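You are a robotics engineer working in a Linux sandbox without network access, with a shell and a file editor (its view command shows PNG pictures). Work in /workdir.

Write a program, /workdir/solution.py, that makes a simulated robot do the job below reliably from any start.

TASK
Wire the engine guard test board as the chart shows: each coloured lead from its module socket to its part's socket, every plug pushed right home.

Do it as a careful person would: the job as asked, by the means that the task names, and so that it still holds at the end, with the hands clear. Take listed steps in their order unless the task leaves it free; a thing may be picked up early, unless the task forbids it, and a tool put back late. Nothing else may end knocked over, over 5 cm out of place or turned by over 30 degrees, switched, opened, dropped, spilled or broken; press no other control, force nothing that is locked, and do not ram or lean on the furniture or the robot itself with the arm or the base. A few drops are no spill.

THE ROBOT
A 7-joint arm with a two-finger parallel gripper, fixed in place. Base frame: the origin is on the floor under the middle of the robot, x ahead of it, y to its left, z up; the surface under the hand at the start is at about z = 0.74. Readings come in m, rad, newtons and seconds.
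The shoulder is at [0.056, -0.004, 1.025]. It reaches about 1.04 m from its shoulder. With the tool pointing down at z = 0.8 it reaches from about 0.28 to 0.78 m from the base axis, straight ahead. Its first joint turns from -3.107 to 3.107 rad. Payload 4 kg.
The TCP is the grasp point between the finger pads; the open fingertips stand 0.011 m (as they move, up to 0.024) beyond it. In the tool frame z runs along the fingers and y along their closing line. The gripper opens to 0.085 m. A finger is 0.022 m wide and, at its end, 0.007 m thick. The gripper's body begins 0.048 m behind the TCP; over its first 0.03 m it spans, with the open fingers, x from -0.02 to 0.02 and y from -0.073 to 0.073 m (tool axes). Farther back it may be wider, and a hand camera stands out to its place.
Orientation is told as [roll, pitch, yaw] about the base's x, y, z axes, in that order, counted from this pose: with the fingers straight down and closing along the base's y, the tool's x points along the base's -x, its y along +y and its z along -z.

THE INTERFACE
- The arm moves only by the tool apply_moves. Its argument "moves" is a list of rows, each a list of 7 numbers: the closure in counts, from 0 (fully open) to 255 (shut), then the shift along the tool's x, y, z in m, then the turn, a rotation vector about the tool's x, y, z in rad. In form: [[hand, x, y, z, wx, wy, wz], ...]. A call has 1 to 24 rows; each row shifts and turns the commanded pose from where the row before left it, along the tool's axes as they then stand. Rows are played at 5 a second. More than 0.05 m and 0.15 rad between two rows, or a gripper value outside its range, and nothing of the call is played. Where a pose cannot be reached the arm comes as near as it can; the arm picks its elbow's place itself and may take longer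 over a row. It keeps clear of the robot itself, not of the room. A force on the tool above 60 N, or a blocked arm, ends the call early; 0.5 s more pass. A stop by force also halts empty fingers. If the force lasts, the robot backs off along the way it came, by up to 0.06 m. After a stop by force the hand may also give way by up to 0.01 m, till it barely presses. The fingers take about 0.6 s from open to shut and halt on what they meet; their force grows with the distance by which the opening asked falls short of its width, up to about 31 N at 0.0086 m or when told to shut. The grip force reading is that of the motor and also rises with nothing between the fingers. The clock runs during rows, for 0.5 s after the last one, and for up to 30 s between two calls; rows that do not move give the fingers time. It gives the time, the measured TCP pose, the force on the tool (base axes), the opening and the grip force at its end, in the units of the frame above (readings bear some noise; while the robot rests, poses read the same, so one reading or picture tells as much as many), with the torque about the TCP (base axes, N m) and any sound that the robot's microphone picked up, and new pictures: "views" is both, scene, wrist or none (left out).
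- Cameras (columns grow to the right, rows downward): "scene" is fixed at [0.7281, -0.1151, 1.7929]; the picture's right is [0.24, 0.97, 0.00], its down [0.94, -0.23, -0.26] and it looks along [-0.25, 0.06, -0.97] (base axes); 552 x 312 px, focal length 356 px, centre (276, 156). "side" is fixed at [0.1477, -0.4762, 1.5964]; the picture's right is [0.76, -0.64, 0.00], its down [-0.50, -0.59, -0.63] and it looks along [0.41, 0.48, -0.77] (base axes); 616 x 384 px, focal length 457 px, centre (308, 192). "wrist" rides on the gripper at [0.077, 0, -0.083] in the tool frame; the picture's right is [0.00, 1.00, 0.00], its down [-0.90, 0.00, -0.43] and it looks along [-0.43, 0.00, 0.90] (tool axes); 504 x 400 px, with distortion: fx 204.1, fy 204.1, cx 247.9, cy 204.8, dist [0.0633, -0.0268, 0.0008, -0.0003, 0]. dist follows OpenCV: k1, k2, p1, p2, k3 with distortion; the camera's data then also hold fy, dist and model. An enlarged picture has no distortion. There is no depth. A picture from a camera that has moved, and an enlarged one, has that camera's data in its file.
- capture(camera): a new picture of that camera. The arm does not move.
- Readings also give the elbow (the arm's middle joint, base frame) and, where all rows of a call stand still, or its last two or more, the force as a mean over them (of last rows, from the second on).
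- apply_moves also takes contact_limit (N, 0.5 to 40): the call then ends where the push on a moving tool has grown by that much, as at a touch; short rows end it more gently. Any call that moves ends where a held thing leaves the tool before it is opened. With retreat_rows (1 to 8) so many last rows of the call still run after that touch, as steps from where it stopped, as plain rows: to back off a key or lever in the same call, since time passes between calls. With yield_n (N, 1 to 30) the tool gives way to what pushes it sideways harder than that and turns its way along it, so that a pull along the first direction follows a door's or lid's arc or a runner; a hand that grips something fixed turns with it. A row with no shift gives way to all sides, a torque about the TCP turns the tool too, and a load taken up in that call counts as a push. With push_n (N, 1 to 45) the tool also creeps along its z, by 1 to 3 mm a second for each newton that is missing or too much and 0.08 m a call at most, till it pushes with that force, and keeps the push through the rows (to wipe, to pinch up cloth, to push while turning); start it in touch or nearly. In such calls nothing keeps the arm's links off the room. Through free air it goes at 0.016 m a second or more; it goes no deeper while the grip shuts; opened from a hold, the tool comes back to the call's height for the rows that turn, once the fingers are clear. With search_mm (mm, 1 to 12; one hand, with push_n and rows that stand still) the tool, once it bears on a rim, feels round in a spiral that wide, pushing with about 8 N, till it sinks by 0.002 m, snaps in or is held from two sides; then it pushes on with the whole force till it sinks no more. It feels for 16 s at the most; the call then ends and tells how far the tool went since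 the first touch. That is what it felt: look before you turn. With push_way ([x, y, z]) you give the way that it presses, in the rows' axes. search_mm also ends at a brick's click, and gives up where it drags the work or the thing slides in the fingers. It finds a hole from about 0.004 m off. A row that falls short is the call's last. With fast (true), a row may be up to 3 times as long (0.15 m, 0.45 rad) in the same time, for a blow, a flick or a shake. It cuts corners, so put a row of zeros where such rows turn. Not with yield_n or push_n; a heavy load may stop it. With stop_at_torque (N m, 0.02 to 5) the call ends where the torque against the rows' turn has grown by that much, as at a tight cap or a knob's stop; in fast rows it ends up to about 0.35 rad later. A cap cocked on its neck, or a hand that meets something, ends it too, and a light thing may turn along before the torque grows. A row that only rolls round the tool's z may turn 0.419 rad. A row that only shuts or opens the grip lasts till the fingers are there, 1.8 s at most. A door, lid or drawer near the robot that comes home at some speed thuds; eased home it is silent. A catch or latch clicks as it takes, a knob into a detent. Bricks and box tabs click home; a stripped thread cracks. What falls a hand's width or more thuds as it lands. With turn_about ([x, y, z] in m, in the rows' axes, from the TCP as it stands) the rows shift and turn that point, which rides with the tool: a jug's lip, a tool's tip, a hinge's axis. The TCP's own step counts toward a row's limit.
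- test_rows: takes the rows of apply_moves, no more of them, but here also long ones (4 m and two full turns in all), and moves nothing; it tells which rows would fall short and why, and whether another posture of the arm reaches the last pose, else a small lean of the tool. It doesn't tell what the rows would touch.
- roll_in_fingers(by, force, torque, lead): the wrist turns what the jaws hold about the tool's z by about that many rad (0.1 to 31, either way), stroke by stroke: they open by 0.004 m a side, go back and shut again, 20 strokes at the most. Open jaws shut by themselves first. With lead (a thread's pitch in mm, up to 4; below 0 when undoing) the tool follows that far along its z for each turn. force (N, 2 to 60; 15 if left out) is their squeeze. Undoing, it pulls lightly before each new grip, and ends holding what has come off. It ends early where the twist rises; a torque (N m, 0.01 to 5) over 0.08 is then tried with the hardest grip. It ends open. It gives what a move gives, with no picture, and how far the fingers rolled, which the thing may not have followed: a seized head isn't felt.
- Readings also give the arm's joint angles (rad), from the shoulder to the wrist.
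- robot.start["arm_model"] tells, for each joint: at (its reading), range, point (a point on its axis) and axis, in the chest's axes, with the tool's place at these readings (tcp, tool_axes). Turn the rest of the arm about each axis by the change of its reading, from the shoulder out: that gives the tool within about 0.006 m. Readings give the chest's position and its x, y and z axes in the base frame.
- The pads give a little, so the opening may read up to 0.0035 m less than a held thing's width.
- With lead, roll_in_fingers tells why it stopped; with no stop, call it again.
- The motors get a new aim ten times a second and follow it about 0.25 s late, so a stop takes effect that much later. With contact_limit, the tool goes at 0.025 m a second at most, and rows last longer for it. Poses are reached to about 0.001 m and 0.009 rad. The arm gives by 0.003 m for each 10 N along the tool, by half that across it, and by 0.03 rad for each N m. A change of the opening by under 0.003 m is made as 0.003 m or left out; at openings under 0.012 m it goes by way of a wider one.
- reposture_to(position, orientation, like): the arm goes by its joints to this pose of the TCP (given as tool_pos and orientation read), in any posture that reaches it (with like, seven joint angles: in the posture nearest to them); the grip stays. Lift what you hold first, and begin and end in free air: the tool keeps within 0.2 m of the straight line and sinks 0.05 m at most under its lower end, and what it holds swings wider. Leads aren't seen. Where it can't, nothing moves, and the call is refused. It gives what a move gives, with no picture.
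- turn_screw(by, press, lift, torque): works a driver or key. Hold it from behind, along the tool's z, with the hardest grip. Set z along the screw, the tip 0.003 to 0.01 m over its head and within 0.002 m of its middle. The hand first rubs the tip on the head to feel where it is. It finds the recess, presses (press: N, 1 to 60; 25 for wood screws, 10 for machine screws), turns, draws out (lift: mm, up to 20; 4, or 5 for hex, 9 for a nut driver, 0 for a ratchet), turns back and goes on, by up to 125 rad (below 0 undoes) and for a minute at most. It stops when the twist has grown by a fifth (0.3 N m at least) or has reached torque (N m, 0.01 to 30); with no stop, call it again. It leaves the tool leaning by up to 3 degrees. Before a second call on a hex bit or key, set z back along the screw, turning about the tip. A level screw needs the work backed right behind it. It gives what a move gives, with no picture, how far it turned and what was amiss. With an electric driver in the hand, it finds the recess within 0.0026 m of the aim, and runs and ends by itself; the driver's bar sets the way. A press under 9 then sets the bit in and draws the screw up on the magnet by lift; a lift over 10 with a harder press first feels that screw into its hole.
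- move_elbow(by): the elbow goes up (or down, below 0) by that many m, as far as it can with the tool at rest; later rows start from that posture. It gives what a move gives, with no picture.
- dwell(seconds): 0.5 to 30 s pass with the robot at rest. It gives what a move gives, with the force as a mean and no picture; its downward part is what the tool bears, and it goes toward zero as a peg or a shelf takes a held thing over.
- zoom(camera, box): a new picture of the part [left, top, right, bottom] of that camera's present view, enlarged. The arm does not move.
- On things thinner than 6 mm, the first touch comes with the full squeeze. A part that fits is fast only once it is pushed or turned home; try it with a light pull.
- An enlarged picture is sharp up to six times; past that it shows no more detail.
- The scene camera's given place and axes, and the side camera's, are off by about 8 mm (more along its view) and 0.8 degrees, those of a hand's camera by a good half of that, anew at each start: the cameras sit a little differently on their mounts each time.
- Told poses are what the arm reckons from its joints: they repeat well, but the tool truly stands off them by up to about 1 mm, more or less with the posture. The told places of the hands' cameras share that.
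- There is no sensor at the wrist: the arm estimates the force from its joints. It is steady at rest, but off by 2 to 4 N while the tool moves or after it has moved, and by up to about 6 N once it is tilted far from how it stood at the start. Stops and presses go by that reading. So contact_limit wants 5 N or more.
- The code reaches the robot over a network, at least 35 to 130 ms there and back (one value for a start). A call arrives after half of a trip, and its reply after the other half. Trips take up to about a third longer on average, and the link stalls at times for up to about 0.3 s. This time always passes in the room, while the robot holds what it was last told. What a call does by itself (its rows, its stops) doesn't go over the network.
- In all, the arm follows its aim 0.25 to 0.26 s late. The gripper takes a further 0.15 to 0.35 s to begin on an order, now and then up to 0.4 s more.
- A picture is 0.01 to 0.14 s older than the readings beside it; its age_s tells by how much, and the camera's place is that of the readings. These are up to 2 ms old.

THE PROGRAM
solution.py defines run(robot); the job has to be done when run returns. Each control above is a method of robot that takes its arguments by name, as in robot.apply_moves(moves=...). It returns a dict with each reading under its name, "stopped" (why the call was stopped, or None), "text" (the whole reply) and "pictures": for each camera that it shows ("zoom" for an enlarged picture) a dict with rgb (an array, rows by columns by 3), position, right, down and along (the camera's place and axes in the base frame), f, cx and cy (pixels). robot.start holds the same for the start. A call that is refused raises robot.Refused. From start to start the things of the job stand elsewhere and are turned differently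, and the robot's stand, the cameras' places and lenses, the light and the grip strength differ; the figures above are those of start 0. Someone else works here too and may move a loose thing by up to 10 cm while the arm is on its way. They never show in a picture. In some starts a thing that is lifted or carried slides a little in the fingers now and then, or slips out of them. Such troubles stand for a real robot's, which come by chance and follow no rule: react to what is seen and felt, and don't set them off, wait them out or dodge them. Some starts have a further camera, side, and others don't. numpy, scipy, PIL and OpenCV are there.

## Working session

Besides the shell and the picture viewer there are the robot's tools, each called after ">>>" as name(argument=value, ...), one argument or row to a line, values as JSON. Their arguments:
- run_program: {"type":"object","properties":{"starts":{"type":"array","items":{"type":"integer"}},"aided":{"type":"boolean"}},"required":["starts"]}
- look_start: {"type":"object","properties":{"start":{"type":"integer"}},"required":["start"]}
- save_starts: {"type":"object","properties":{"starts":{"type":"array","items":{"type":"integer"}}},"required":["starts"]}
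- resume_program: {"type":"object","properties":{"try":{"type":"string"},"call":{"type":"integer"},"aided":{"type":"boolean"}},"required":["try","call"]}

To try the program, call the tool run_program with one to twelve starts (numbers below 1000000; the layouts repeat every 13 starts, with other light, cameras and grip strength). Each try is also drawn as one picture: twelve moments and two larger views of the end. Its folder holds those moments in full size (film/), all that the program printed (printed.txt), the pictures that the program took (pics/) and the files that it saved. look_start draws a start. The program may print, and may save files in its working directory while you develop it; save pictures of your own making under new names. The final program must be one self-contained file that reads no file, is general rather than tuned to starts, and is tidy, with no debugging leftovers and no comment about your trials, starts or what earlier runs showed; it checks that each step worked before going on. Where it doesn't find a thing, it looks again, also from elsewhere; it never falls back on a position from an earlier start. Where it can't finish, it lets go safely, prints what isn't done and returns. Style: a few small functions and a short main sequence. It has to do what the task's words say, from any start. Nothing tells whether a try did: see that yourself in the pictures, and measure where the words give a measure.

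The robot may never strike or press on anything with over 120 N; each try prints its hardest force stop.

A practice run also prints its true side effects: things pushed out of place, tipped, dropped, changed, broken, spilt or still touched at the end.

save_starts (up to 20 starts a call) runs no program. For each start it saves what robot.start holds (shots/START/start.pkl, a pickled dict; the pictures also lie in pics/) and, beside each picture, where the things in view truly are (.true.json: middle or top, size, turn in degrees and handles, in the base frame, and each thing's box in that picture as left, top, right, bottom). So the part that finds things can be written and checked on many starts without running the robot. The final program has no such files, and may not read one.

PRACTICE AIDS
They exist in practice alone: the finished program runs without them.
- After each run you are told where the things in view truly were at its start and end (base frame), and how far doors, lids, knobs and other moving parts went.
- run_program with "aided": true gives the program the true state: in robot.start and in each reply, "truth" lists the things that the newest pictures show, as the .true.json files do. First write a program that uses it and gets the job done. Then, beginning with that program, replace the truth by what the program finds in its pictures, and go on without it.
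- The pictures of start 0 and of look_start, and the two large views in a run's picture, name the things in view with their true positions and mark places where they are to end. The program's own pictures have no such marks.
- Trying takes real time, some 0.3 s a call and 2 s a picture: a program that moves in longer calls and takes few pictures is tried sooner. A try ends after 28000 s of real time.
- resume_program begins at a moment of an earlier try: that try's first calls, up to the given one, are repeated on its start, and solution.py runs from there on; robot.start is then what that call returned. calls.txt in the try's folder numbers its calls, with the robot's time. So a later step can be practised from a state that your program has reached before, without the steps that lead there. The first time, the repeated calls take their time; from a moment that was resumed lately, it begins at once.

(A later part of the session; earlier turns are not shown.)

View /workdir/my/a.png

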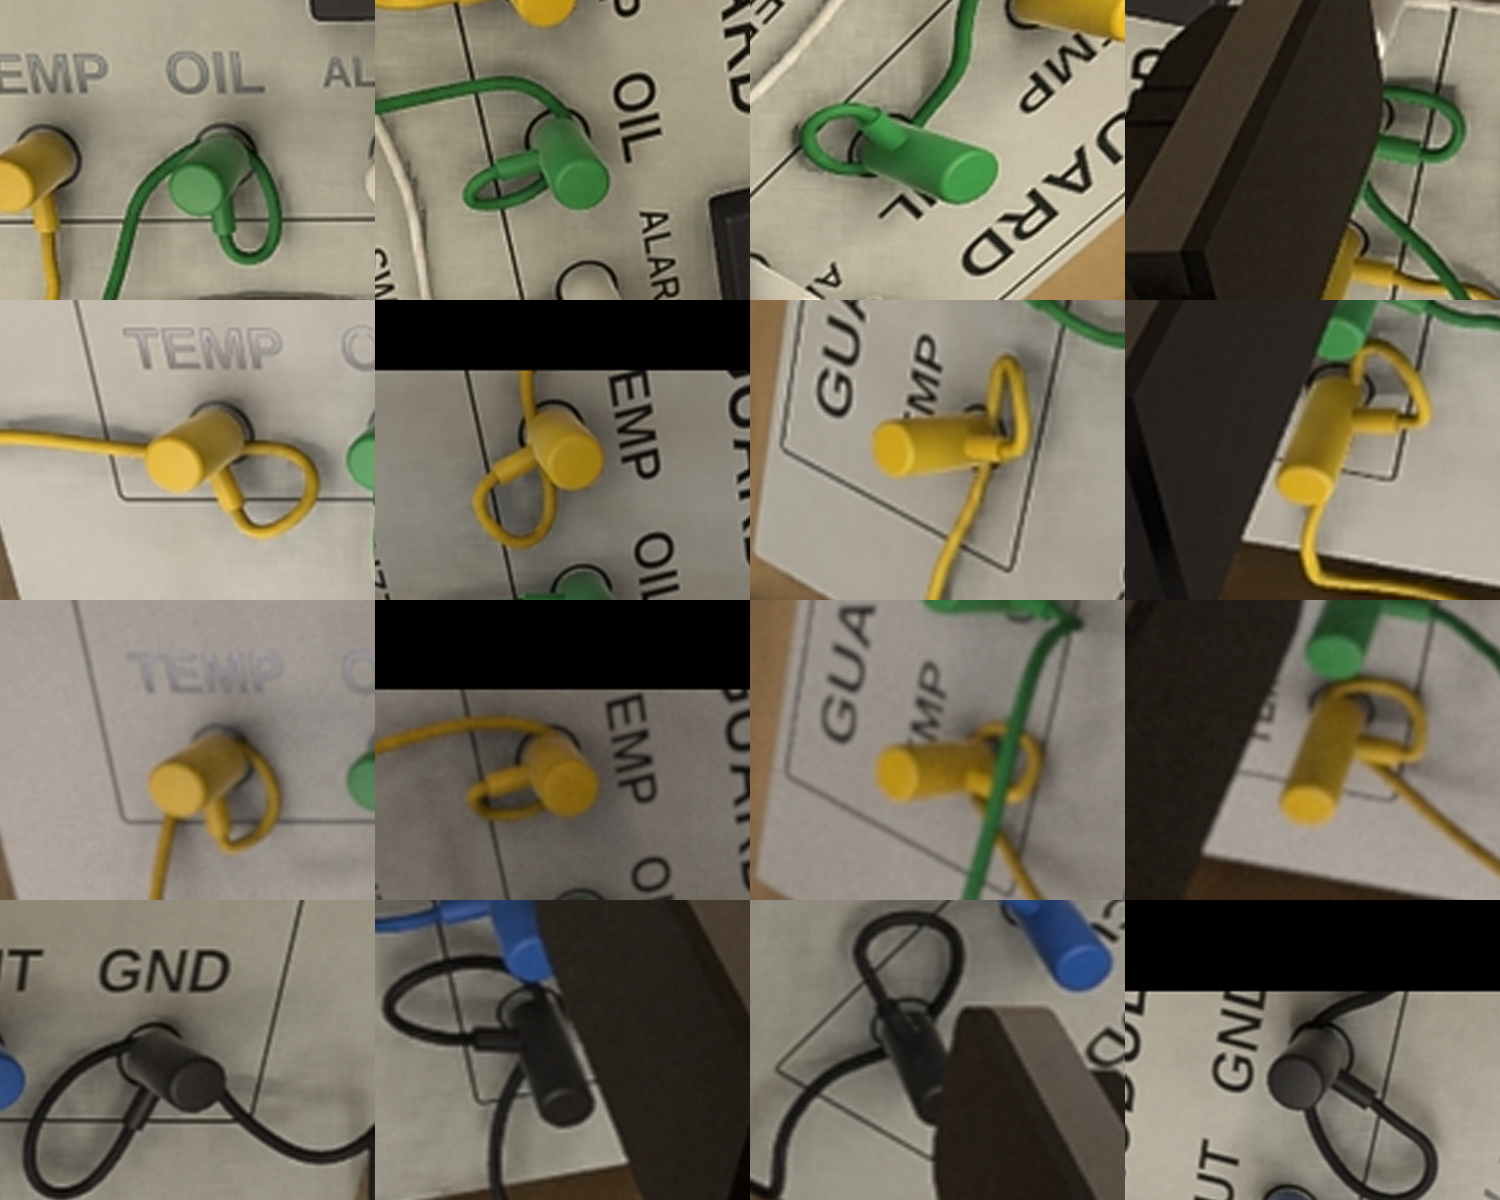

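```bash
cd /workdir && cat > held.py <<'E'
import sys,re,glob,cv2,numpy as np
def frames(run):
    """index of mNNN.jpg for log events"""
    n=0; out=[]; sock=None
    for l in open(f'/workdir/runs/{run}/log.txt'):
        m=re.search(r'== socket (\d+)',l)
        if m: sock=int(m[1])
        if 'cord grasps' in l and not 'grasps 0 ' in l: n+=1; out.append((n,sock,'cord',l))
        if 'take False' in l: n+=1; out.append((n,sock,'missed',l))
        if 'start_pin' in l:
            n+=1; out.append((n,sock,'held',l))
            k=len(re.findall(r'-?\d+/-?\d+/\d+',l))
            if 'False' in l or k>13: n+=1; out.append((n,sock,'pin',l))
        if 'press' in l and 'False' in l: n+=1; out.append((n,sock,'press',l))
        if '  ->' in l: n+=1; out.append((n,sock,'after',l))
        if 'checked' in l: n+=4
    return out
E
python - <<'E'
import re,glob,numpy as np
for d in sorted(glob.glob('/workdir/runs/019_*')):
    out=[]; insp=False
    for l in open(d+'/log.txt'):
        if '== inspect' in l: out.append('|'); 
        m=re.search(r'press (\d+) (\w+) (.*)',l)
        if m:
            g=float(m[3].split()[-1].split('/')[0]); 
            out.append(f"{g:.1f}" if abs(g)<.75 and m[2]=='True' else f"<{m[1]}:{g:.1f}{m[2][0]}>")
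    print(d[-2:],' '.join(out).replace('0.','.'))
E
grep -h "plan insert" runs/019_start29/log.txt | tail -1; grep -h -B1 -A0 "plan insert" runs/019_start31/log.txt | grep -A1 "yellow" | tail -2;  grep -h -B1 "plan insert" runs/019_start33/log.txt | grep -A1 "yellow" | tail -2; grep -h -B1 "plan insert" runs/019_start34/log.txt | grep -A1 "black" | tail -2; grep "examine green" runs/019_start29/log.txt | tail -1
```

```text
23 -.5 -.5 -.4 -.4 -.7 -.1 -.4 -.4 -.2 -.2 -.5 -.3 | -.5 -.4 -.4 -.3 -.4 -.3 -.6 -.4 -.3 -.4 -.5 -.2
24 <8:-.9T> <7:-.8T> -.5 -.7 -.6 -.5 -.6 <3:-.8T> -.7 -.7 <1:-.8T> -.7 | -.6 -.7 -.7 <3:-.8T> <4:-.8T> -.6 -.7 .6 -.4 -.5 -.7 -.7
25 .1 .1 -.1 .1 .0 .1 .0 -.1 .0 .2 .2 .1 | .0 .1 .0 .0 .0 .1 -.1 .1 .0 -.1 .0 -.1
26 -.1 -.3 -.3 -.4 -.5 -.5 -.4 -.5 -.6 -.5 -.5 -.5 -.5 | -.3 -.3 -.6 <3:-4.0F> -.3 -.3 <6:1.3T> -.2 -.4 -.5 <10:-4.4F> -.5
27 -.2 -.5 -.3 -.2 -.4 -.3 .0 -.2 -.3 -.3 -.2 -.3 | -.4 -.3 -.1 -.1 -.1 -.2 -.2 -.1 -.1 -.3 -.3 <11:1.5T>
28 -.6 -.5 -.4 -.5 -.6 -.5 -.7 -.5 -.4 -.6 <4:-.9T> -.6 | -.6 -.6 -.6 -.7 -.6 -.6 .6 -.6 -.4 <9:-.8T> -.6 -.6
29 -.4 -.6 -.4 -.5 -.2 -.5 -.3 -.3 -.4 -.5 -.5 <1:1.6T> | -.4 <1:1.8T> -.2 -.4 -.4 -.2 -.4 -.3 -.3 <9:1.3T> -.3 -.2
30 -.3 -.7 -.4 -.5 -.4 -.4 -.6 -.7 -.6 -.5 -.3 -.7 | -.4 -.6 -.5 -.4 -.4 -.6 -.4 -.5 -.4 -.6 -.4 -.4
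31 .1 -.0 .1 -.0 .2 -.1 <0:1.7T> -.1 .1 -.0 -.0 -.2 -.0 | <0:2.0T> -.2 <2:-3.6F> -.0 -.0 -.0 .1 .1 .1 <9:1.2T> -.0 -.0 -.0 | <0:1.8T> -.0 -.0 -.1 -.0 -.1 .3 .1 .7 <9:1.4T> -.1 .1
32 -.4 -.4 -.3 -.3 -.4 -.5 -.4 -.5 -.4 -.3 -.3 -.5 | -.5 -.4 -.6 -.5 -.4 -.5 -.5 -.3 -.4 -.6 -.4 -.5
33 -.5 -.6 -.3 -.1 -.3 -.3 <2:-.8T> -.5 <0:2.0T> -.4 -.4 -.5 | <0:1.9T> -.5 -.5 -.4 -.5 -.5 -.3 <7:3.3F> -.4 -.2 .3 -.3 .3 | <0:1.7T> -.5 -.4 -.6 -.4 -.4 -.5 <7:1.4T> -.2 -.4 -.2 -.5
34 -.1 .0 -.1 -.2 -.3 -.5 -.4 -.5 <5:1.7T> -.4 -.2 <2:2.1T> | -.2 -.2 <2:2.2T> .1 -.2 <5:2.1T> -.1 .0 .0 .0 .0 -.1
[2504]   plan insert  cost6 at -258,114,-8 lean56 spin-111 slant34 open0.021 sleeve-180
[1444]   examine yellow -281,243,-19 4 -282,235,-24 tilt89 pin-97 slv175/68
[1449]   plan insert  cost-5 at -277,272,-7 lean55 spin-97 slant34 open0.03 sleeve-163
[1526]   examine yellow -309,211,-19 4 -306,202,-24 tilt90 pin-78 slv-169/22
[1535]   plan insert  cost-7 at -313,235,-8 lean56 spin-78 slant34 open0.03 sleeve180
[1614]   examine black -320,-210,-19 4 -321,-201,-24 tilt89 pin91 slv1/-7
[1621]   plan insert  cost-10 at -321,-229,-4 lean34 spin-89 slant-55 open0.03 sleeve163
[2496]   examine green -270,86,-19 4 -272,78,-24 tilt90 pin-111 slv159/46
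```

```bash
cd /workdir && awk '/== socket 4 blue/{p=1} p' runs/019_start26/log.txt | grep -v "press [0-9]* True\|->\|carry True\|take True" | cut -c1-140 | sed 's/stopped in row.*heard/…/' | head -120
```

```text
[2798] == socket 4 blue call 1682
[2819]   examine blue -154,-35,-20 4 -159,-26,-24 tilt90 pin122 slv32/42
[2826]   no plan
[2831] == socket 9 blue call 1707
[2849]   examine blue -60,-28,14 4 -60,-28,0 tilt0 pin175 slv-157/0 standing
[2872]   examine blue -154,-35,-20 4 -159,-26,-24 tilt90 pin122 slv32/43
[2880]   plan insert  cost-15 at -57,-29,37 lean0 spin-20 slant0 open0.03 sleeve-157
[2901]    !  ['heard: pop'] F [-0.6, 1.1, -4.0] w 0.0133
[2906]    !  ['heard: pop, pop'] F [-1.2, -0.5, -2.6] w 0.0136
[3004]   start_pin False 25/-2/0 17/4/2 17/9/5 25/-1/0 25/-2/0 17/7/2 17/12/4 25/-2/1 24/-3/1 17/4/3 17/8/3 24/-2/1 24/-3/1 17/6/3 17/8/3 25
[3023]   laid at -183,-235,13 pin -80 slv 155
[3031] == socket 9 blue call 1822
[3051]   examine blue -255,-92,-20 4 -262,-87,-24 tilt90 pin161 slv-109/15
[3067]   examine blue -181,-255,-19 4 -182,-262,-24 tilt70 pin-108 slv160/-4
[3075]   plan insert  cost-10 at -173,-234,-2 lean32 spin72 slant-38 open0.03 sleeve-157
[3130]   start_pin True 25/-2/1 13/-1/2 12/2/2 11/5/3 7/2/3 6/3/4 5/6/4 5/-2/2
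[3142]    !  ['heard: snap'] F [-0.9, 0.6, 8.1] w 0.0
[3151]    !  ['heard: thud'] F [0.5, 2.9, -2.2] w 0.0853
[3159] == socket 4 blue call 1893
[3179]   examine blue -309,-57,-19 4 -313,-64,-24 tilt90 pin-115 slv-26/49
[3187]   plan insert  cost-4 at -297,-31,-7 lean52 spin-115 slant38 open0.03 sleeve-180
[3253]   start_pin True 25/-3/1 18/4/3 18/6/2 18/11/2 25/-4/1 25/-3/2 18/6/3 18/8/3 25/-3/1 25/-3/1 18/4/2 18/7/2 25/-3/1 25/-3/1 14/0/3 13/
[3266]    !  ['heard: snap'] F [0.3, 2.0, 10.1] w 0.0
[3283] == socket 2 white call 1967
[3298]   examine white -7,318,-20 4 12,317,-24 tilt90 pin-9 slv-96/84
[3304]   plan insert  cost-4 at -22,322,-8 lean56 spin-9 slant34 open0.03 sleeve-163
[3348]   start_pin True 25/-4/2 14/-2/5 13/0/4 12/3/5 8/2/4 6/3/3 6/7/5 6/-2/3
[3362]    !  ['heard: snap'] F [-1.9, 0.8, 15.7] w 0.0
[3367] == inspect
[3422]   press 3 False 19.4/-2/1 -4.0/-2/2
[3516]   press 10 False 19.5/-2/2 -4.4/-3/1
[3532] checked 10
[3565] == socket 10 red call 2146
[3579]   examine red -60,-84,14 4 None
[3595]   examine red -140,-94,-20 4 -135,-81,5 tilt77 pin138 slv45/-14
[3619]   no plan
[3637]   cord grasps 0 {'green': 77, 'white': 74, 'red': 509, 'blue': 361, 'black': 329}
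[3637]   no plan
[3645] == socket 10 red call 2210
[3660]   examine red -60,-84,14 4 None
[3678]   examine red -129,-85,10 4 -135,-82,5 tilt77 pin138 slv45/-14
[3702]   no plan
[3720]   cord grasps 0 {'green': 83, 'white': 69, 'red': 503, 'blue': 366, 'black': 333}
[3720]   no plan
[3729] == socket 10 red call 2274
[3743]   examine red -60,-84,14 4 None
[3762]   examine red -129,-85,10 4 -135,-81,5 tilt77 pin138 slv45/-13
[3786]   no plan
[3804]   cord grasps 0 {'green': 80, 'white': 77, 'red': 508, 'blue': 358, 'black': 380}
[3804]   no plan
[3812] == socket 10 red call 2338
[3826]   examine red -60,-84,14 4 None
[3845]   examine red -130,-84,10 4 -135,-82,5 tilt76 pin138 slv45/-14
[3869]   no plan
[3886]   cord grasps 0 {'green': 83, 'white': 62, 'red': 513, 'blue': 372, 'black': 356}
[3886]   no plan
[3895] == socket 10 red call 2402
[3909]   examine red -60,-84,14 4 None
[3928]   examine red -129,-85,10 4 -135,-81,5 tilt76 pin138 slv45/-14
[3952]   no plan
[3970]   cord grasps 0 {'green': 80, 'white': 67, 'red': 506, 'blue': 362, 'black': 339}
[3970]   no plan
[3978] == socket 10 red call 2466
[3992]   examine red -60,-84,14 4 None
[4011]   examine red -129,-85,10 4 -135,-81,5 tilt77 pin138 slv45/-14
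[4035]   no plan
[4053]   cord grasps 0 {'green': 73, 'white': 58, 'red': 527, 'blue': 371, 'black': 365}
[4053]   no plan
[4062] == socket 10 red call 2530
[4076]   examine red -60,-84,14 4 None
[4094]   examine red -129,-85,10 4 -135,-81,5 tilt77 pin138 slv45/-13
[4118]   no plan
[4136]   cord grasps 0 {'green': 75, 'white': 50, 'red': 515, 'blue': 376, 'black': 394}
[4136]   no plan
[4145] == socket 10 red call 2594
[4159]   examine red -60,-84,14 4 None
[4178]   examine red -129,-85,10 4 -135,-81,5 tilt77 pin138 slv45/-13
[4202]   no plan
[4220]   cord grasps 0 {'green': 78, 'white': 65, 'red': 517, 'blue': 362, 'black': 400}
[4220]   no plan
[4228] == socket 10 red call 2658
[4242]   examine red -60,-84,14 4 None
[4261]   examine red -129,-85,10 4 -135,-81,5 tilt77 pin138 slv45/-13
[4286]   no plan
[4303]   cord grasps 0 {'green': 90, 'white': 48, 'red': 518, 'blue': 380, 'black': 427}
[4303]   no plan
[4312] == socket 10 red call 2722
[4326]   examine red -60,-84,14 4 None
[4344]   examine red -129,-84,10 4 -135,-82,5 tilt77 pin138 slv45/-14
[4369]   no plan
[4386]   cord grasps 0 {'green': 75, 'white': 62, 'red': 508, 'blue': 362, 'black': 397}
[4386]   no plan
[4395] == socket 10 red call 2786
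[4409]   examine red -60,-84,14 4 None
[4427]   examine red -129,-85,10 4 -135,-81,5 tilt77 pin138 slv45/-14
[4452]   no plan
[4470]   cord grasps 0 {'green': 81, 'white': 56, 'red': 522, 'blue': 362, 'black': 375}
[4470]   no plan
[4478] == socket 10 red call 2850
[4492]   examine red -60,-84,14 4 None
[4511]   examine red -130,-85,10 4 -135,-82,5 tilt77 pin138 slv45/-14
[4535]   no plan
[4553]   cord grasps 0 {'green': 85, 'white': 73, 'red': 518, 'blue': 374, 'black': 370}
[4553]   no plan
[4561] == socket 10 red call 2914
[4575]   examine red -60,-84,14 4 None
[4594]   examine red -130,-85,10 4 -135,-81,5 tilt77 pin138 slv45/-14
[4618]   no plan
[4636]   cord grasps 0 {'green': 76, 'white': 62, 'red': 511, 'blue': 365, 'black': 346}
[4636]   no plan
[4644] == socket 10 red call 2978
[4658]   examine red -60,-84,14 4 None
[4677]   examine red -130,-85,10 4 -135,-81,5 tilt77 pin138 slv45/-14
[4702]   no plan
[4719]   cord grasps 0 {'green': 82, 'white': 58, 'red': 505, 'blue': 376, 'black': 401}
[4719]   no plan
[4728] == socket 10 red call 3042
[4742]   examine red -60,-84,14 4 None
[4761]   examine red -130,-85,10 4 -135,-82,5 tilt77 pin138 slv45/-14
[4786]   no plan
```

```bash
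cd /workdir && python - <<'E'
import cv2,glob,numpy as np,sys
from held import frames
ims=[]
def pick(run,f):
    for n,s,k,l in frames(run):
        t=int(l[1:l.index(']')])
        if f(s,k,t): ims.append(cv2.imread(f'runs/{run}/m{n:03d}.jpg'))
pick('019_start26',lambda s,k,t:k=='after' and t in range(2790,3160) )
pick('019_start31',lambda s,k,t:k=='after' and s in(4,9) and t>1200)
print(len(ims))
ims=ims[:4]+ims[-8:]
cv2.imwrite('my/a.png',np.vstack([np.hstack(ims[i:i+4]) for i in range(0,len(ims),4)]))
E
awk '/== socket 4 blue/{p=1} /== socket [0-35-8]|inspect/{p=0} p' runs/019_start31/log.txt | grep -v "press [0-9]* True\|->\|take True\|start_pin True" | cut -c1-200 | sed 's/(the readings.*one//' | head -50
```

```text
12
[1160] == socket 4 blue call 719
[1182]   examine blue -263,-38,-19 4 -256,-40,-24 tilt90 pin-14 slv-104/-12
[1189]   plan lay  cost-14 at -278,-35,-6 lean0 spin-14 slant90 open0.03 
[1209]   carry True 0.0133 -307,-56,63
[1215]   laid at -307,-56,-1 pin 40 slv -50
[1221] == socket 4 blue call 758
[1245]   examine blue -291,-45,-19 4 -284,-42,-24 tilt89 pin24 slv-66/26
[1252]   plan lay  cost-14 at -305,-51,-6 lean1 spin24 slant90 open0.03 
[1279]   carry True 0.0133 -244,142,62
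[1284]   laid at -245,142,-3 pin 60 slv -30
[1291] == socket 4 blue call 800
[1310]   examine blue -223,153,-19 4 -216,157,-24 tilt90 pin30 slv-60/46
[1315]   plan lay  cost-14 at -235,145,-6 lean0 spin30 slant90 open0.03 
[1336]   carry True 0.0133 -189,196,63
[1342]   laid at -188,195,-3 pin -30 slv -120
[1347] == socket 4 blue call 841
[1361]   examine blue -183,188,-21 4 -167,183,-24 tilt82 pin-24 slv-102/56
[1366]   plan insert  cost-5 at -196,196,-4 lean27 spin156 slant-55 open0.03 sleeve-180
[1385]    ! stopped in row 24: the force on the tool changed by as much as was asked; the commanded pose now lies on the row's line, as far along as the tool got [] F [-0.3, 0.4, -6.1] w 0.0137
[1399]   carry False 0.0137 -6,-54,124
[1400]    ! stopped in row 19: the force on the tool changed by as much as was asked; the commanded pose now lies on the row's line, as far along as the tool got [] F [4.9, -2.4, -5.4] w 0.0137
[1418]   laid at -243,88,25 pin -56 slv -141
[2347] == socket 4 blue call 1453
[2366]   examine blue -135,71,-9 4 -137,65,10 tilt166 pin-90 slv0/0
[2373]   no plan
[2377] == socket 9 blue call 1480
[2391]   examine blue -60,-28,14 4 -60,-28,0 tilt0 pin140 slv-155/0 standing
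[2410]   examine blue -134,70,-8 4 -137,66,10 tilt166 pin-90 slv-1/0
[2417]   plan insert  cost-10 at -64,-22,39 lean0 spin-55 slant0 open0.03 sleeve-157
[2436]    !  ['heard: pop'] F [0.3, -1.9, -3.6] w 0.0133
[2453]    ! stopped in row 10: the held thing left the tool; the commanded pose is now the measured one ['heard: pop, thud'] F [0.1, -1.4, -0.8] w 0.0
[2455]   carry False 0.0 -307,-43,420
[2461] == socket 9 blue call 1528
[2478]   examine blue -145,11,-20 4 -151,30,-12 tilt100 pin100 slv-168/15
[2497]   examine blue -309,82,-20 4 -307,92,-24 tilt91 pin79 slv169/-11
[2504]   plan insert  cost-6 at -313,60,-7 lean53 spin79 slant38 open0.03 sleeve-157
[2548]   carry True 0.0137 -64,-11,97
[2576]    !  ['heard: snap'] F [-5.0, -5.1, 26.5] w 0.0
[2587] == socket 4 blue call 1601
[2609]   examine blue -312,-123,-20 4 -315,-117,-24 tilt91 pin100 slv10/-8
[2616]   plan insert  cost-7 at -309,-148,-8 lean57 spin100 slant34 open0.03 sleeve163
[2653]   carry True 0.0137 12,-86,97
[2679]    !  ['heard: snap'] F [0.1, -1.5, 16.8] w 0.0
```

View /workdir/my/a.png

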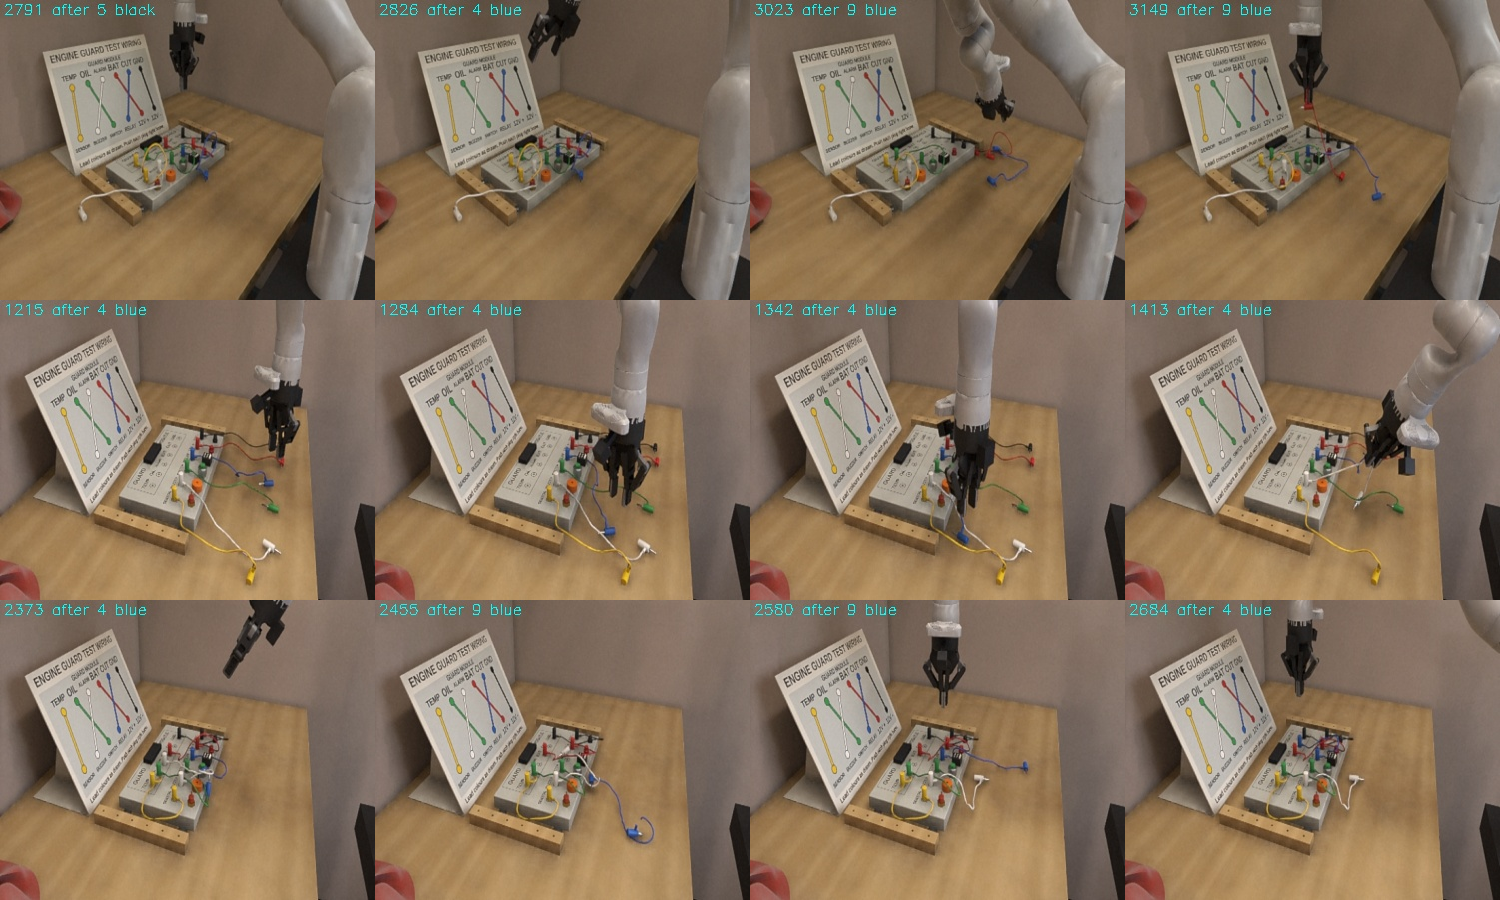

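```bash
cd /workdir && python - <<'E'
import cv2,glob,numpy as np,sys,os,json
from held import frames
ims=[]
for run,sock in (('29',1),('31',0),('33',0),('34',5),('34',2),('23',0),('24',1),('25',5),('27',0),('28',1),('30',0),('32',5)):
    n=[n for n,s,k,l in frames('019_start'+run) if s==sock and k=='held'][-1]
    im=cv2.imread(f'runs/019_start{run}/m{n:03d}.jpg'); cv2.putText(im,run,(340,290),0,.6,(0,0,255),2); ims.append(im)
cv2.imwrite('my/a.png',np.vstack([np.hstack(ims[i:i+4]) for i in range(0,len(ims),4)]))
E
grep -h -B3 -A2 "86 N" runs/019_start33/log.txt | cut -c1-260; grep -h -B2 -A1 "out of reach" runs/019_start*/log.txt | cut -c1-220 | grep -v "^--\|->\|take True" | head -24
```

```text
[2498]   press 7 True 19.9/-2/1 1.4/10/3 1.4/13/3 1.4/18/4 1.4/23/4
[2512]   press 8 True 20.0/0/1 -0.2/7/3 -0.2/11/4 -0.2/14/3 -0.2/19/4 -0.2/23/5
[2526]   press 9 True 20.1/1/1 -0.4/8/3 -0.4/13/4 -0.4/16/3 -0.4/22/5 -0.4/25/5
[2536]    ! stopped in row 2: the force on the tool passed its limit at 86 N (the readings are from after the stop); the commanded pose is now the measured one [] F [-0.8, -0.8, -0.4] w 0.0
[2539]   press 10 True 19.8/-1/2 1.5/10/2 1.2/13/2 0.5/17/2 -0.2/0/1
[2553]   press 11 True 20.0/-1/1 -0.4/6/4 -0.4/11/4 -0.4/14/5 -0.5/19/5 -0.5/22/6
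[1234]   examine black -315,-199,-19 4 -315,-220,-24 tilt90 pin-92 slv-2/18
[1241]   plan insert  cost-7 at -314,-186,-7 lean56 spin-92 slant34 open0.03 sleeve-180
[1252]    !  ['out of reach, approached as far as the arm can: row 2 (row 2: joint 4 at its end (1 is at the shoulder); short by 0.011 m and 0.0 rad)'] F [0.1, 0.9, -2.1] w 0.0304
[1265]    !  ['out of reach, approached as far as the arm can: row 22 (row 22: joint 7 at its end (1 is at the shoulder); short by 0.005 m and 0.052 rad)'] F [0.3, -0.9, -1.8] w 0.0137
[1276]   carry False 0.0137 -85,-125,122
[1528]   examine green -169,267,-19 4 -162,265,-24 tilt90 pin-18 slv-108/65
[1534]   plan insert  cost-4 at -198,277,-7 lean56 spin-18 slant34 open0.03 sleeve-180
[1546]    !  ['out of reach, approached as far as the arm can: row 4 (row 4: joint 6, 7 at its end (1 is at the shoulder); short by 0.005 m and 0.017 rad)'] F [-0.2, -0.8, 0.6] w 0.0299
[1554]   take False 0.0299 [(783.3, 1, 1), (775.2, 1, 1), (775.7, 1, 1), (775.6, 0, 1), (792.9, -1, 2), (862.7, 0, 2)]
[1445]   plan insert  cost-5 at -225,351,-7 lean56 spin1 slant34 open0.03 sleeve-180
[1463]    !  ['out of reach, approached as far as the arm can: row 14 (row 14: joint 6, 7 at its end (1 is at the shoulder); short by 0.014 m and 0.122 rad)'] F [0.3, 1.3, 1.0] w 0.0133
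[1471]   carry False 0.0133 -99,215,118
[1925]   examine black -287,-262,-19 4 -287,-270,-23 tilt93 pin-89 slv2/24
[1932]   plan insert  cost-6 at -288,-234,-8 lean55 spin-89 slant38 open0.03 sleeve180
[1940]    !  ['out of reach, approached as far as the arm can: row 4 (row 4: joint 6, 7 at its end (1 is at the shoulder); short by 0.011 m and 0.0 rad)'] F [-0.8, 0.7, 0.1] w 0.0308
[1942]    !  ['out of reach, approached as far as the arm can: row 5 (row 5: joint 6, 7 at its end (1 is at the shoulder); short by 0.006 m and 0.017 rad)'] F [0.7, 1.1, 0.9] w 0.0308
[1946]    !  ['out of reach, approached as far as the arm can: row 2 (row 2: joint 6, 7 at its end (1 is at the shoulder); short by 0.004 m and 0.017 rad)'] F [0.4, 1.7, 0.7] w 0.0301
[1949]   take False 0.0301 [(812.4, 0, 1), (798.2, 1, 1), (798.3, 1, 1), (798.3, 1, 1), (797.3, 1, 2), (861.8, -2, 3)]
```

View /workdir/my/a.png

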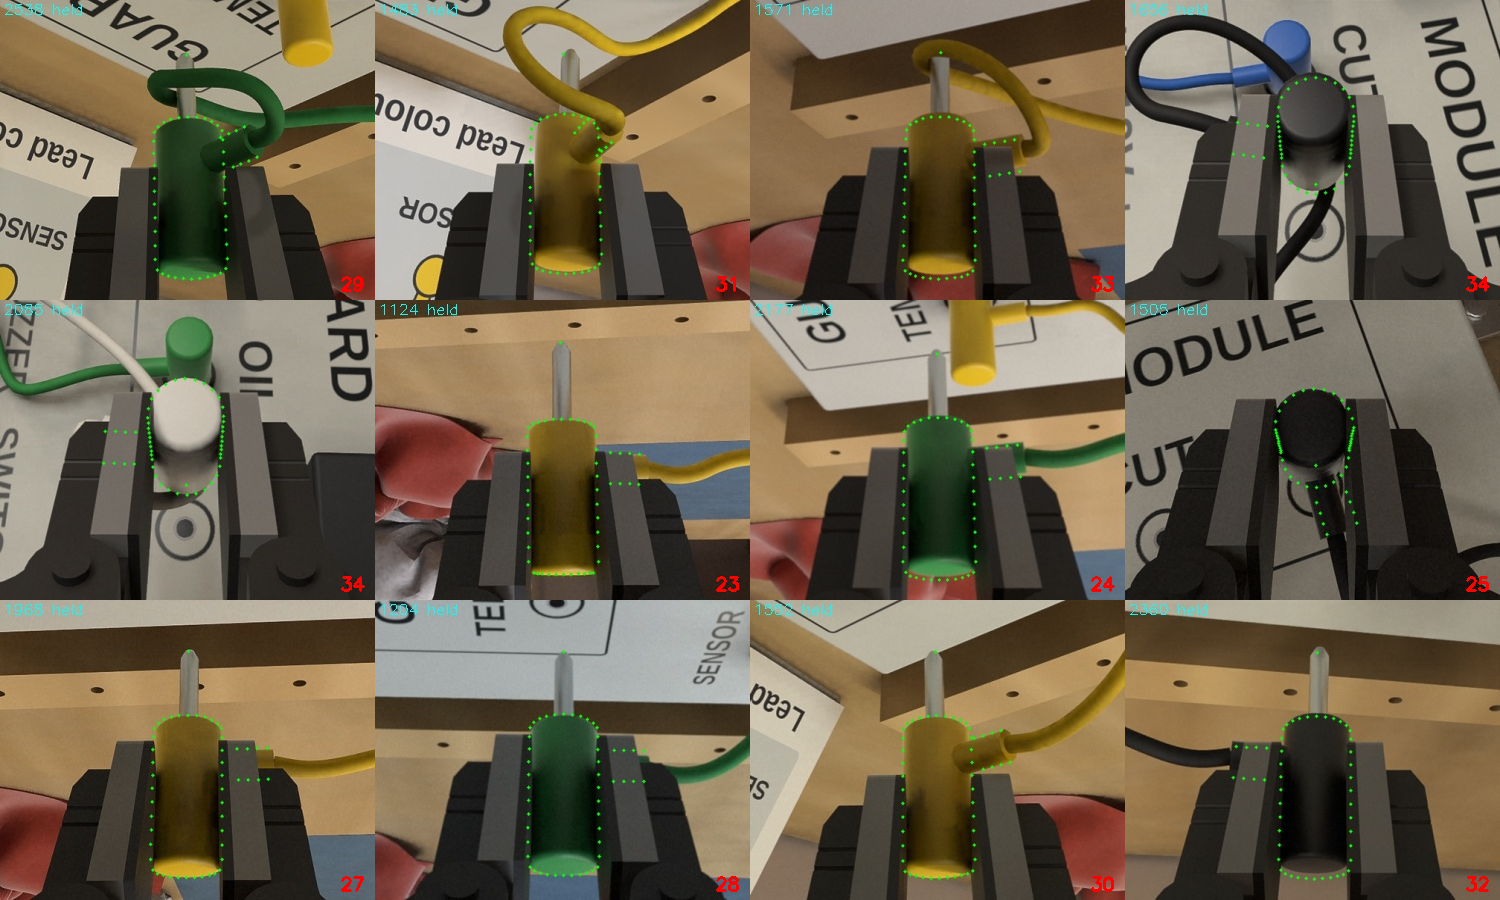

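```bash
cd /workdir && for d in runs/019_*; do grep -h -A1 "passed its limit" $d/log.txt | sed 's/(the readings.*one//; s/stopped in//; s/the force on the tool passed its limit//' | cut -c1-200| grep -v "^--" | sed "s/^/${d: -2} /"; done; grep -h "start_pin False" runs/019_*/log.txt | sed -E 's/ (2[4-9]|3[0-9])\/-?[0-9]+\/[0-9]+//g' | cut -c1-330
```

```text
23 [894]    !  row 3:  at 60 N  ['heard: snap'] F [-0.3, 1.0, 2.7] w 0.0
23 [897]   press 9 True 19.6/1/1 5.3/16/3 4.2/16/1 3.8/19/1 -0.1/29/1
24 [667]    !  row 2:  at 60 N  ['heard: snap'] F [0.0, 0.0, 0.8] w 0.0
24 [671]   press 6 True 20.1/1/1 5.4/17/4 4.4/21/2 3.7/23/2 3.4/26/3 -0.5/1/0
25 [2092]    !  row 3:  at 60 N  ['heard: snap'] F [-0.6, -1.1, 2.2] w 0.0
25 [2095]   press 3 True 19.5/1/1 6.5/18/3 6.3/22/4 5.2/23/2 0.2/24/1
27 [304]    !  row 2:  at 60 N  ['heard: snap'] F [-0.5, -0.9, 1.5] w 0.0
27 [307]   press 8 True 19.6/0/1 5.8/20/5 5.0/23/5 3.9/26/4 -0.2/2/1
27 [1502]    !  row 3:  at 60 N  ['heard: snap'] F [-1.4, -1.4, 1.2] w 0.0
27 [1505]   press 1 True 19.5/1/1 6.1/16/4 6.0/19/4 5.3/22/4 4.3/24/3 4.1/26/3 3.9/31/5 0.0/36/2
29 [1381]    !  row 3:  at 60 N  ['heard: snap'] F [0.0, 0.2, 0.7] w 0.0
29 [1384]   press 9 True 19.8/1/0 6.0/18/5 4.7/20/4 3.9/23/2 -0.5/26/0
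31 [1149]    !  row 3:  at 60 N  ['heard: snap'] F [-0.6, -1.9, 0.0] w 0.0
31 [1153]   press 9 True 19.4/0/3 6.0/14/4 5.6/17/3 4.6/20/4 4.6/23/4 -0.1/24/2
31 [2163]    !  row 3:  at 60 N  ['heard: snap'] F [0.5, -2.0, 0.0] w 0.0
31 [2167]   press 3 True 19.5/-1/2 6.1/12/4 6.1/16/5 4.6/17/3 4.2/19/2 4.2/22/3 -0.0/26/2
33 [1600]    !  row 2:  at 60 N  ['heard: snap'] F [-3.0, -0.4, 1.7] w 0.0
33 [1603]   press 0 True 19.7/0/3 5.4/13/2 5.0/16/3 4.0/19/2 2.1/21/4 2.0/23/4 1.5/26/4 2.0/2/3
33 [2200]    !  row 2:  at 85 N  [] F [1.4, 1.3, 0.8] w 0.0
33 [2204]   press 7 False 20.4/2/2 1.8/10/2 1.4/13/2 1.1/16/2 3.3/1/2
33 [2536]    !  row 2:  at 86 N  [] F [-0.8, -0.8, -0.4] w 0.0
33 [2539]   press 10 True 19.8/-1/2 1.5/10/2 1.2/13/2 0.5/17/2 -0.2/0/1
34 [2113]    !  row 3:  at 66 N  ['heard: snap'] F [-0.9, -0.3, 1.8] w 0.0
34 [2116]   press 2 True 19.2/1/2 5.7/15/4 5.3/18/4 4.8/21/5 2.3/22/2 2.3/26/2 2.2/31/6 2.1/35/1
[1756]   start_pin False 13/3/3 12/3/2 11/5/3 7/5/3 5/5/3 4/8/5 3/11/4
[1928]   start_pin False 14/2/1 12/2/1 11/5/2 7/4/1 5/6/2 5/9/3 12/4/3 7/18/5 14/0/2 13/1/3 6/7/2 5/10/3 14/-1/2 14/0/6 8/10/8 16/1/3 15/1/2 6/6/4 5/9/5 4/13/4 3/15/4 3/19/4 3/19/4 3/20/4 3/18/6 3/18/5 3/18/6 11/-6/4 14/-2/2 6/8/3 15/-2/1 15/-1/4 12/15/7 19/0/1 19/1/1 18/18/5 18/9/4 18/14/5 18/10/3 18/10/3 18/10/4 17/9/4 18/10/2
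[927]   start_pin False 18/7/3 18/12/4 18/7/3 14/1/3 13/5/3 12/7/3 12/10/3 10/11/2 10/16/2 10/16/2 10/15/2 10/15/2 10/14/4 10/-23/9 19/9/3 19/9/2 19/8/2 19/14/3 19/8/2 18/11/2 15/3/2 14/4/1 13/7/0 12/10/2 12/14/2 12/18/1 12/16/5 12/16/4 12/16/3 12/16/6 12/-21/10 19/7/3 19/12/4 18/8/2 18/13/3 18/8/2 18/13/4 18/7/2 18/11/3 19/7/4 
[256]   start_pin False 14/0/3 13/2/4 9/2/3 7/3/3 6/6/3 14/1/5 6/7/6 5/10/5 10/-8/3 12/-5/4 9/10/8 9/-18/4 18/-1/3 11/14/8 18/1/5 18/1/3 18/26/5 18/9/5 18/13/5 18/8/3 14/1/4 13/4/4 12/7/5 12/14/5 12/14/5 12/14/5 12/13/4 12/13/3 12/13/4 12/13/3 18/8/4 18/8/3 18/12/3 18/8/2 18/8/4 18/9/4 14/0/3 13/2/4 13/7/4 13/13/5 13/17/5 13/17/
[859]   start_pin False 17/6/3 17/10/1 18/9/3 13/0/2 13/2/2 12/5/1 10/6/0 9/9/2 9/13/2 9/18/1 9/17/1 9/17/0 9/16/3 10/-30/11 19/9/2 19/6/1 19/11/2 18/6/3 18/12/4 18/7/2 18/8/3 18/9/3 14/1/3 13/4/2 12/6/4 12/9/5 9/10/7 9/15/8 9/14/6 9/14/8 9/14/7 9/13/7 10/-29/12 19/9/2 19/6/4 19/10/3 19/7/3 19/12/4 19/7/3 19/12/4
[3004]   start_pin False 17/4/2 17/9/5 17/7/2 17/12/4 17/4/3 17/8/3 17/6/3 17/8/3 17/5/3 17/10/3 17/5/2 17/9/3 17/6/4 17/11/4 17/7/3 17/4/2 17/8/4 17/6/3 17/9/2 17/5/2 17/8/2 17/6/3 17/12/4 17/6/4 17/10/5 16/5/2 16/9/4
[1185]   start_pin False 14/0/1 14/5/2 14/9/2 14/12/2 13/17/4 13/17/4 13/17/3 13/15/5 13/17/4 13/17/4 21/-1/1 14/7/1 14/12/2 21/-2/1 21/-1/0 13/7/2 13/10/3 21/-2/0 21/-2/0 13/7/1 13/12/2 21/-1/1 20/-1/1 14/6/4 13/11/4 21/-3/1 21/-3/2 14/5/3 13/10/5 20/-3/1 21/-2/1 13/6/2 13/11/4 20/-2/1 20/-2/0 13/7/3 13/12/4 21/-1/1 21/-1/1 13/
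[2246]   start_pin False 16/4/2 16/7/3 16/10/2 16/14/4 22/1/2 16/10/2 22/0/2 22/0/1 16/8/4 16/11/4 22/0/2 22/0/3 16/7/3 16/11/2 23/0/2 23/0/2 16/8/2 16/13/3 22/0/2 22/0/2 16/7/2 16/11/3 23/-1/3 23/-1/2 16/8/3 16/11/3 23/0/2 22/0/2 16/6/2 16/11/3 23/0/2 23/1/2 16/7/4 16/12/6 23/0/2 23/-1/1 16/7/2 16/12/4 23/0/2 22/0/3 16/8/3 16/1
[1212]   start_pin False 17/8/3 17/14/3 17/12/4 17/11/4 17/10/3 17/10/3 17/10/3 17/10/2 17/10/4 17/9/4 17/10/4 17/10/2 17/10/2 17/10/1 17/10/3
[1958]   start_pin False 14/0/2 13/2/2 10/2/3 8/2/2 7/5/3 6/8/5 14/0/4 10/11/8 17/-3/4 18/-1/7 9/10/6 10/-7/7 15/-3/6 10/4/7 8/5/8 8/8/9 19/-2/4 17/-2/4 8/3/3 7/4/4 6/7/3 6/9/4 5/12/3 5/13/2 5/12/5 5/12/6 5/12/4 5/12/6 6/-18/12 17/-4/4 8/3/3 7/5/4 16/-3/3 15/0/2 13/14/5 20/-4/4 20/-2/4 18/12/4 18/6/4 18/8/4 18/4/4 17/8/5 17/5/5 
[3132]   start_pin False 16/2/4 12/1/5 11/3/6 7/2/5 5/2/5 5/6/6 4/8/6
```

```bash
cd /workdir && python - <<'E'
import cv2,glob,numpy as np,sys,os,json
from held import frames
ims=[]
for d in sorted(glob.glob('runs/019_*')):
    run=d[5:]
    for n,s,k,l in frames(run):
        if k=='held' and 'False' in l:
            im=cv2.imread(f'runs/{run}/m{n:03d}.jpg'); cv2.putText(im,run[-2:],(340,290),0,.6,(0,0,255),2); ims.append(im)
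ims+=[0*ims[0]]*(-len(ims)%4)
cv2.imwrite('my/a.png',np.vstack([np.hstack(ims[i:i+4]) for i in range(0,len(ims),4)]))
E
```

```text
(no output)
```

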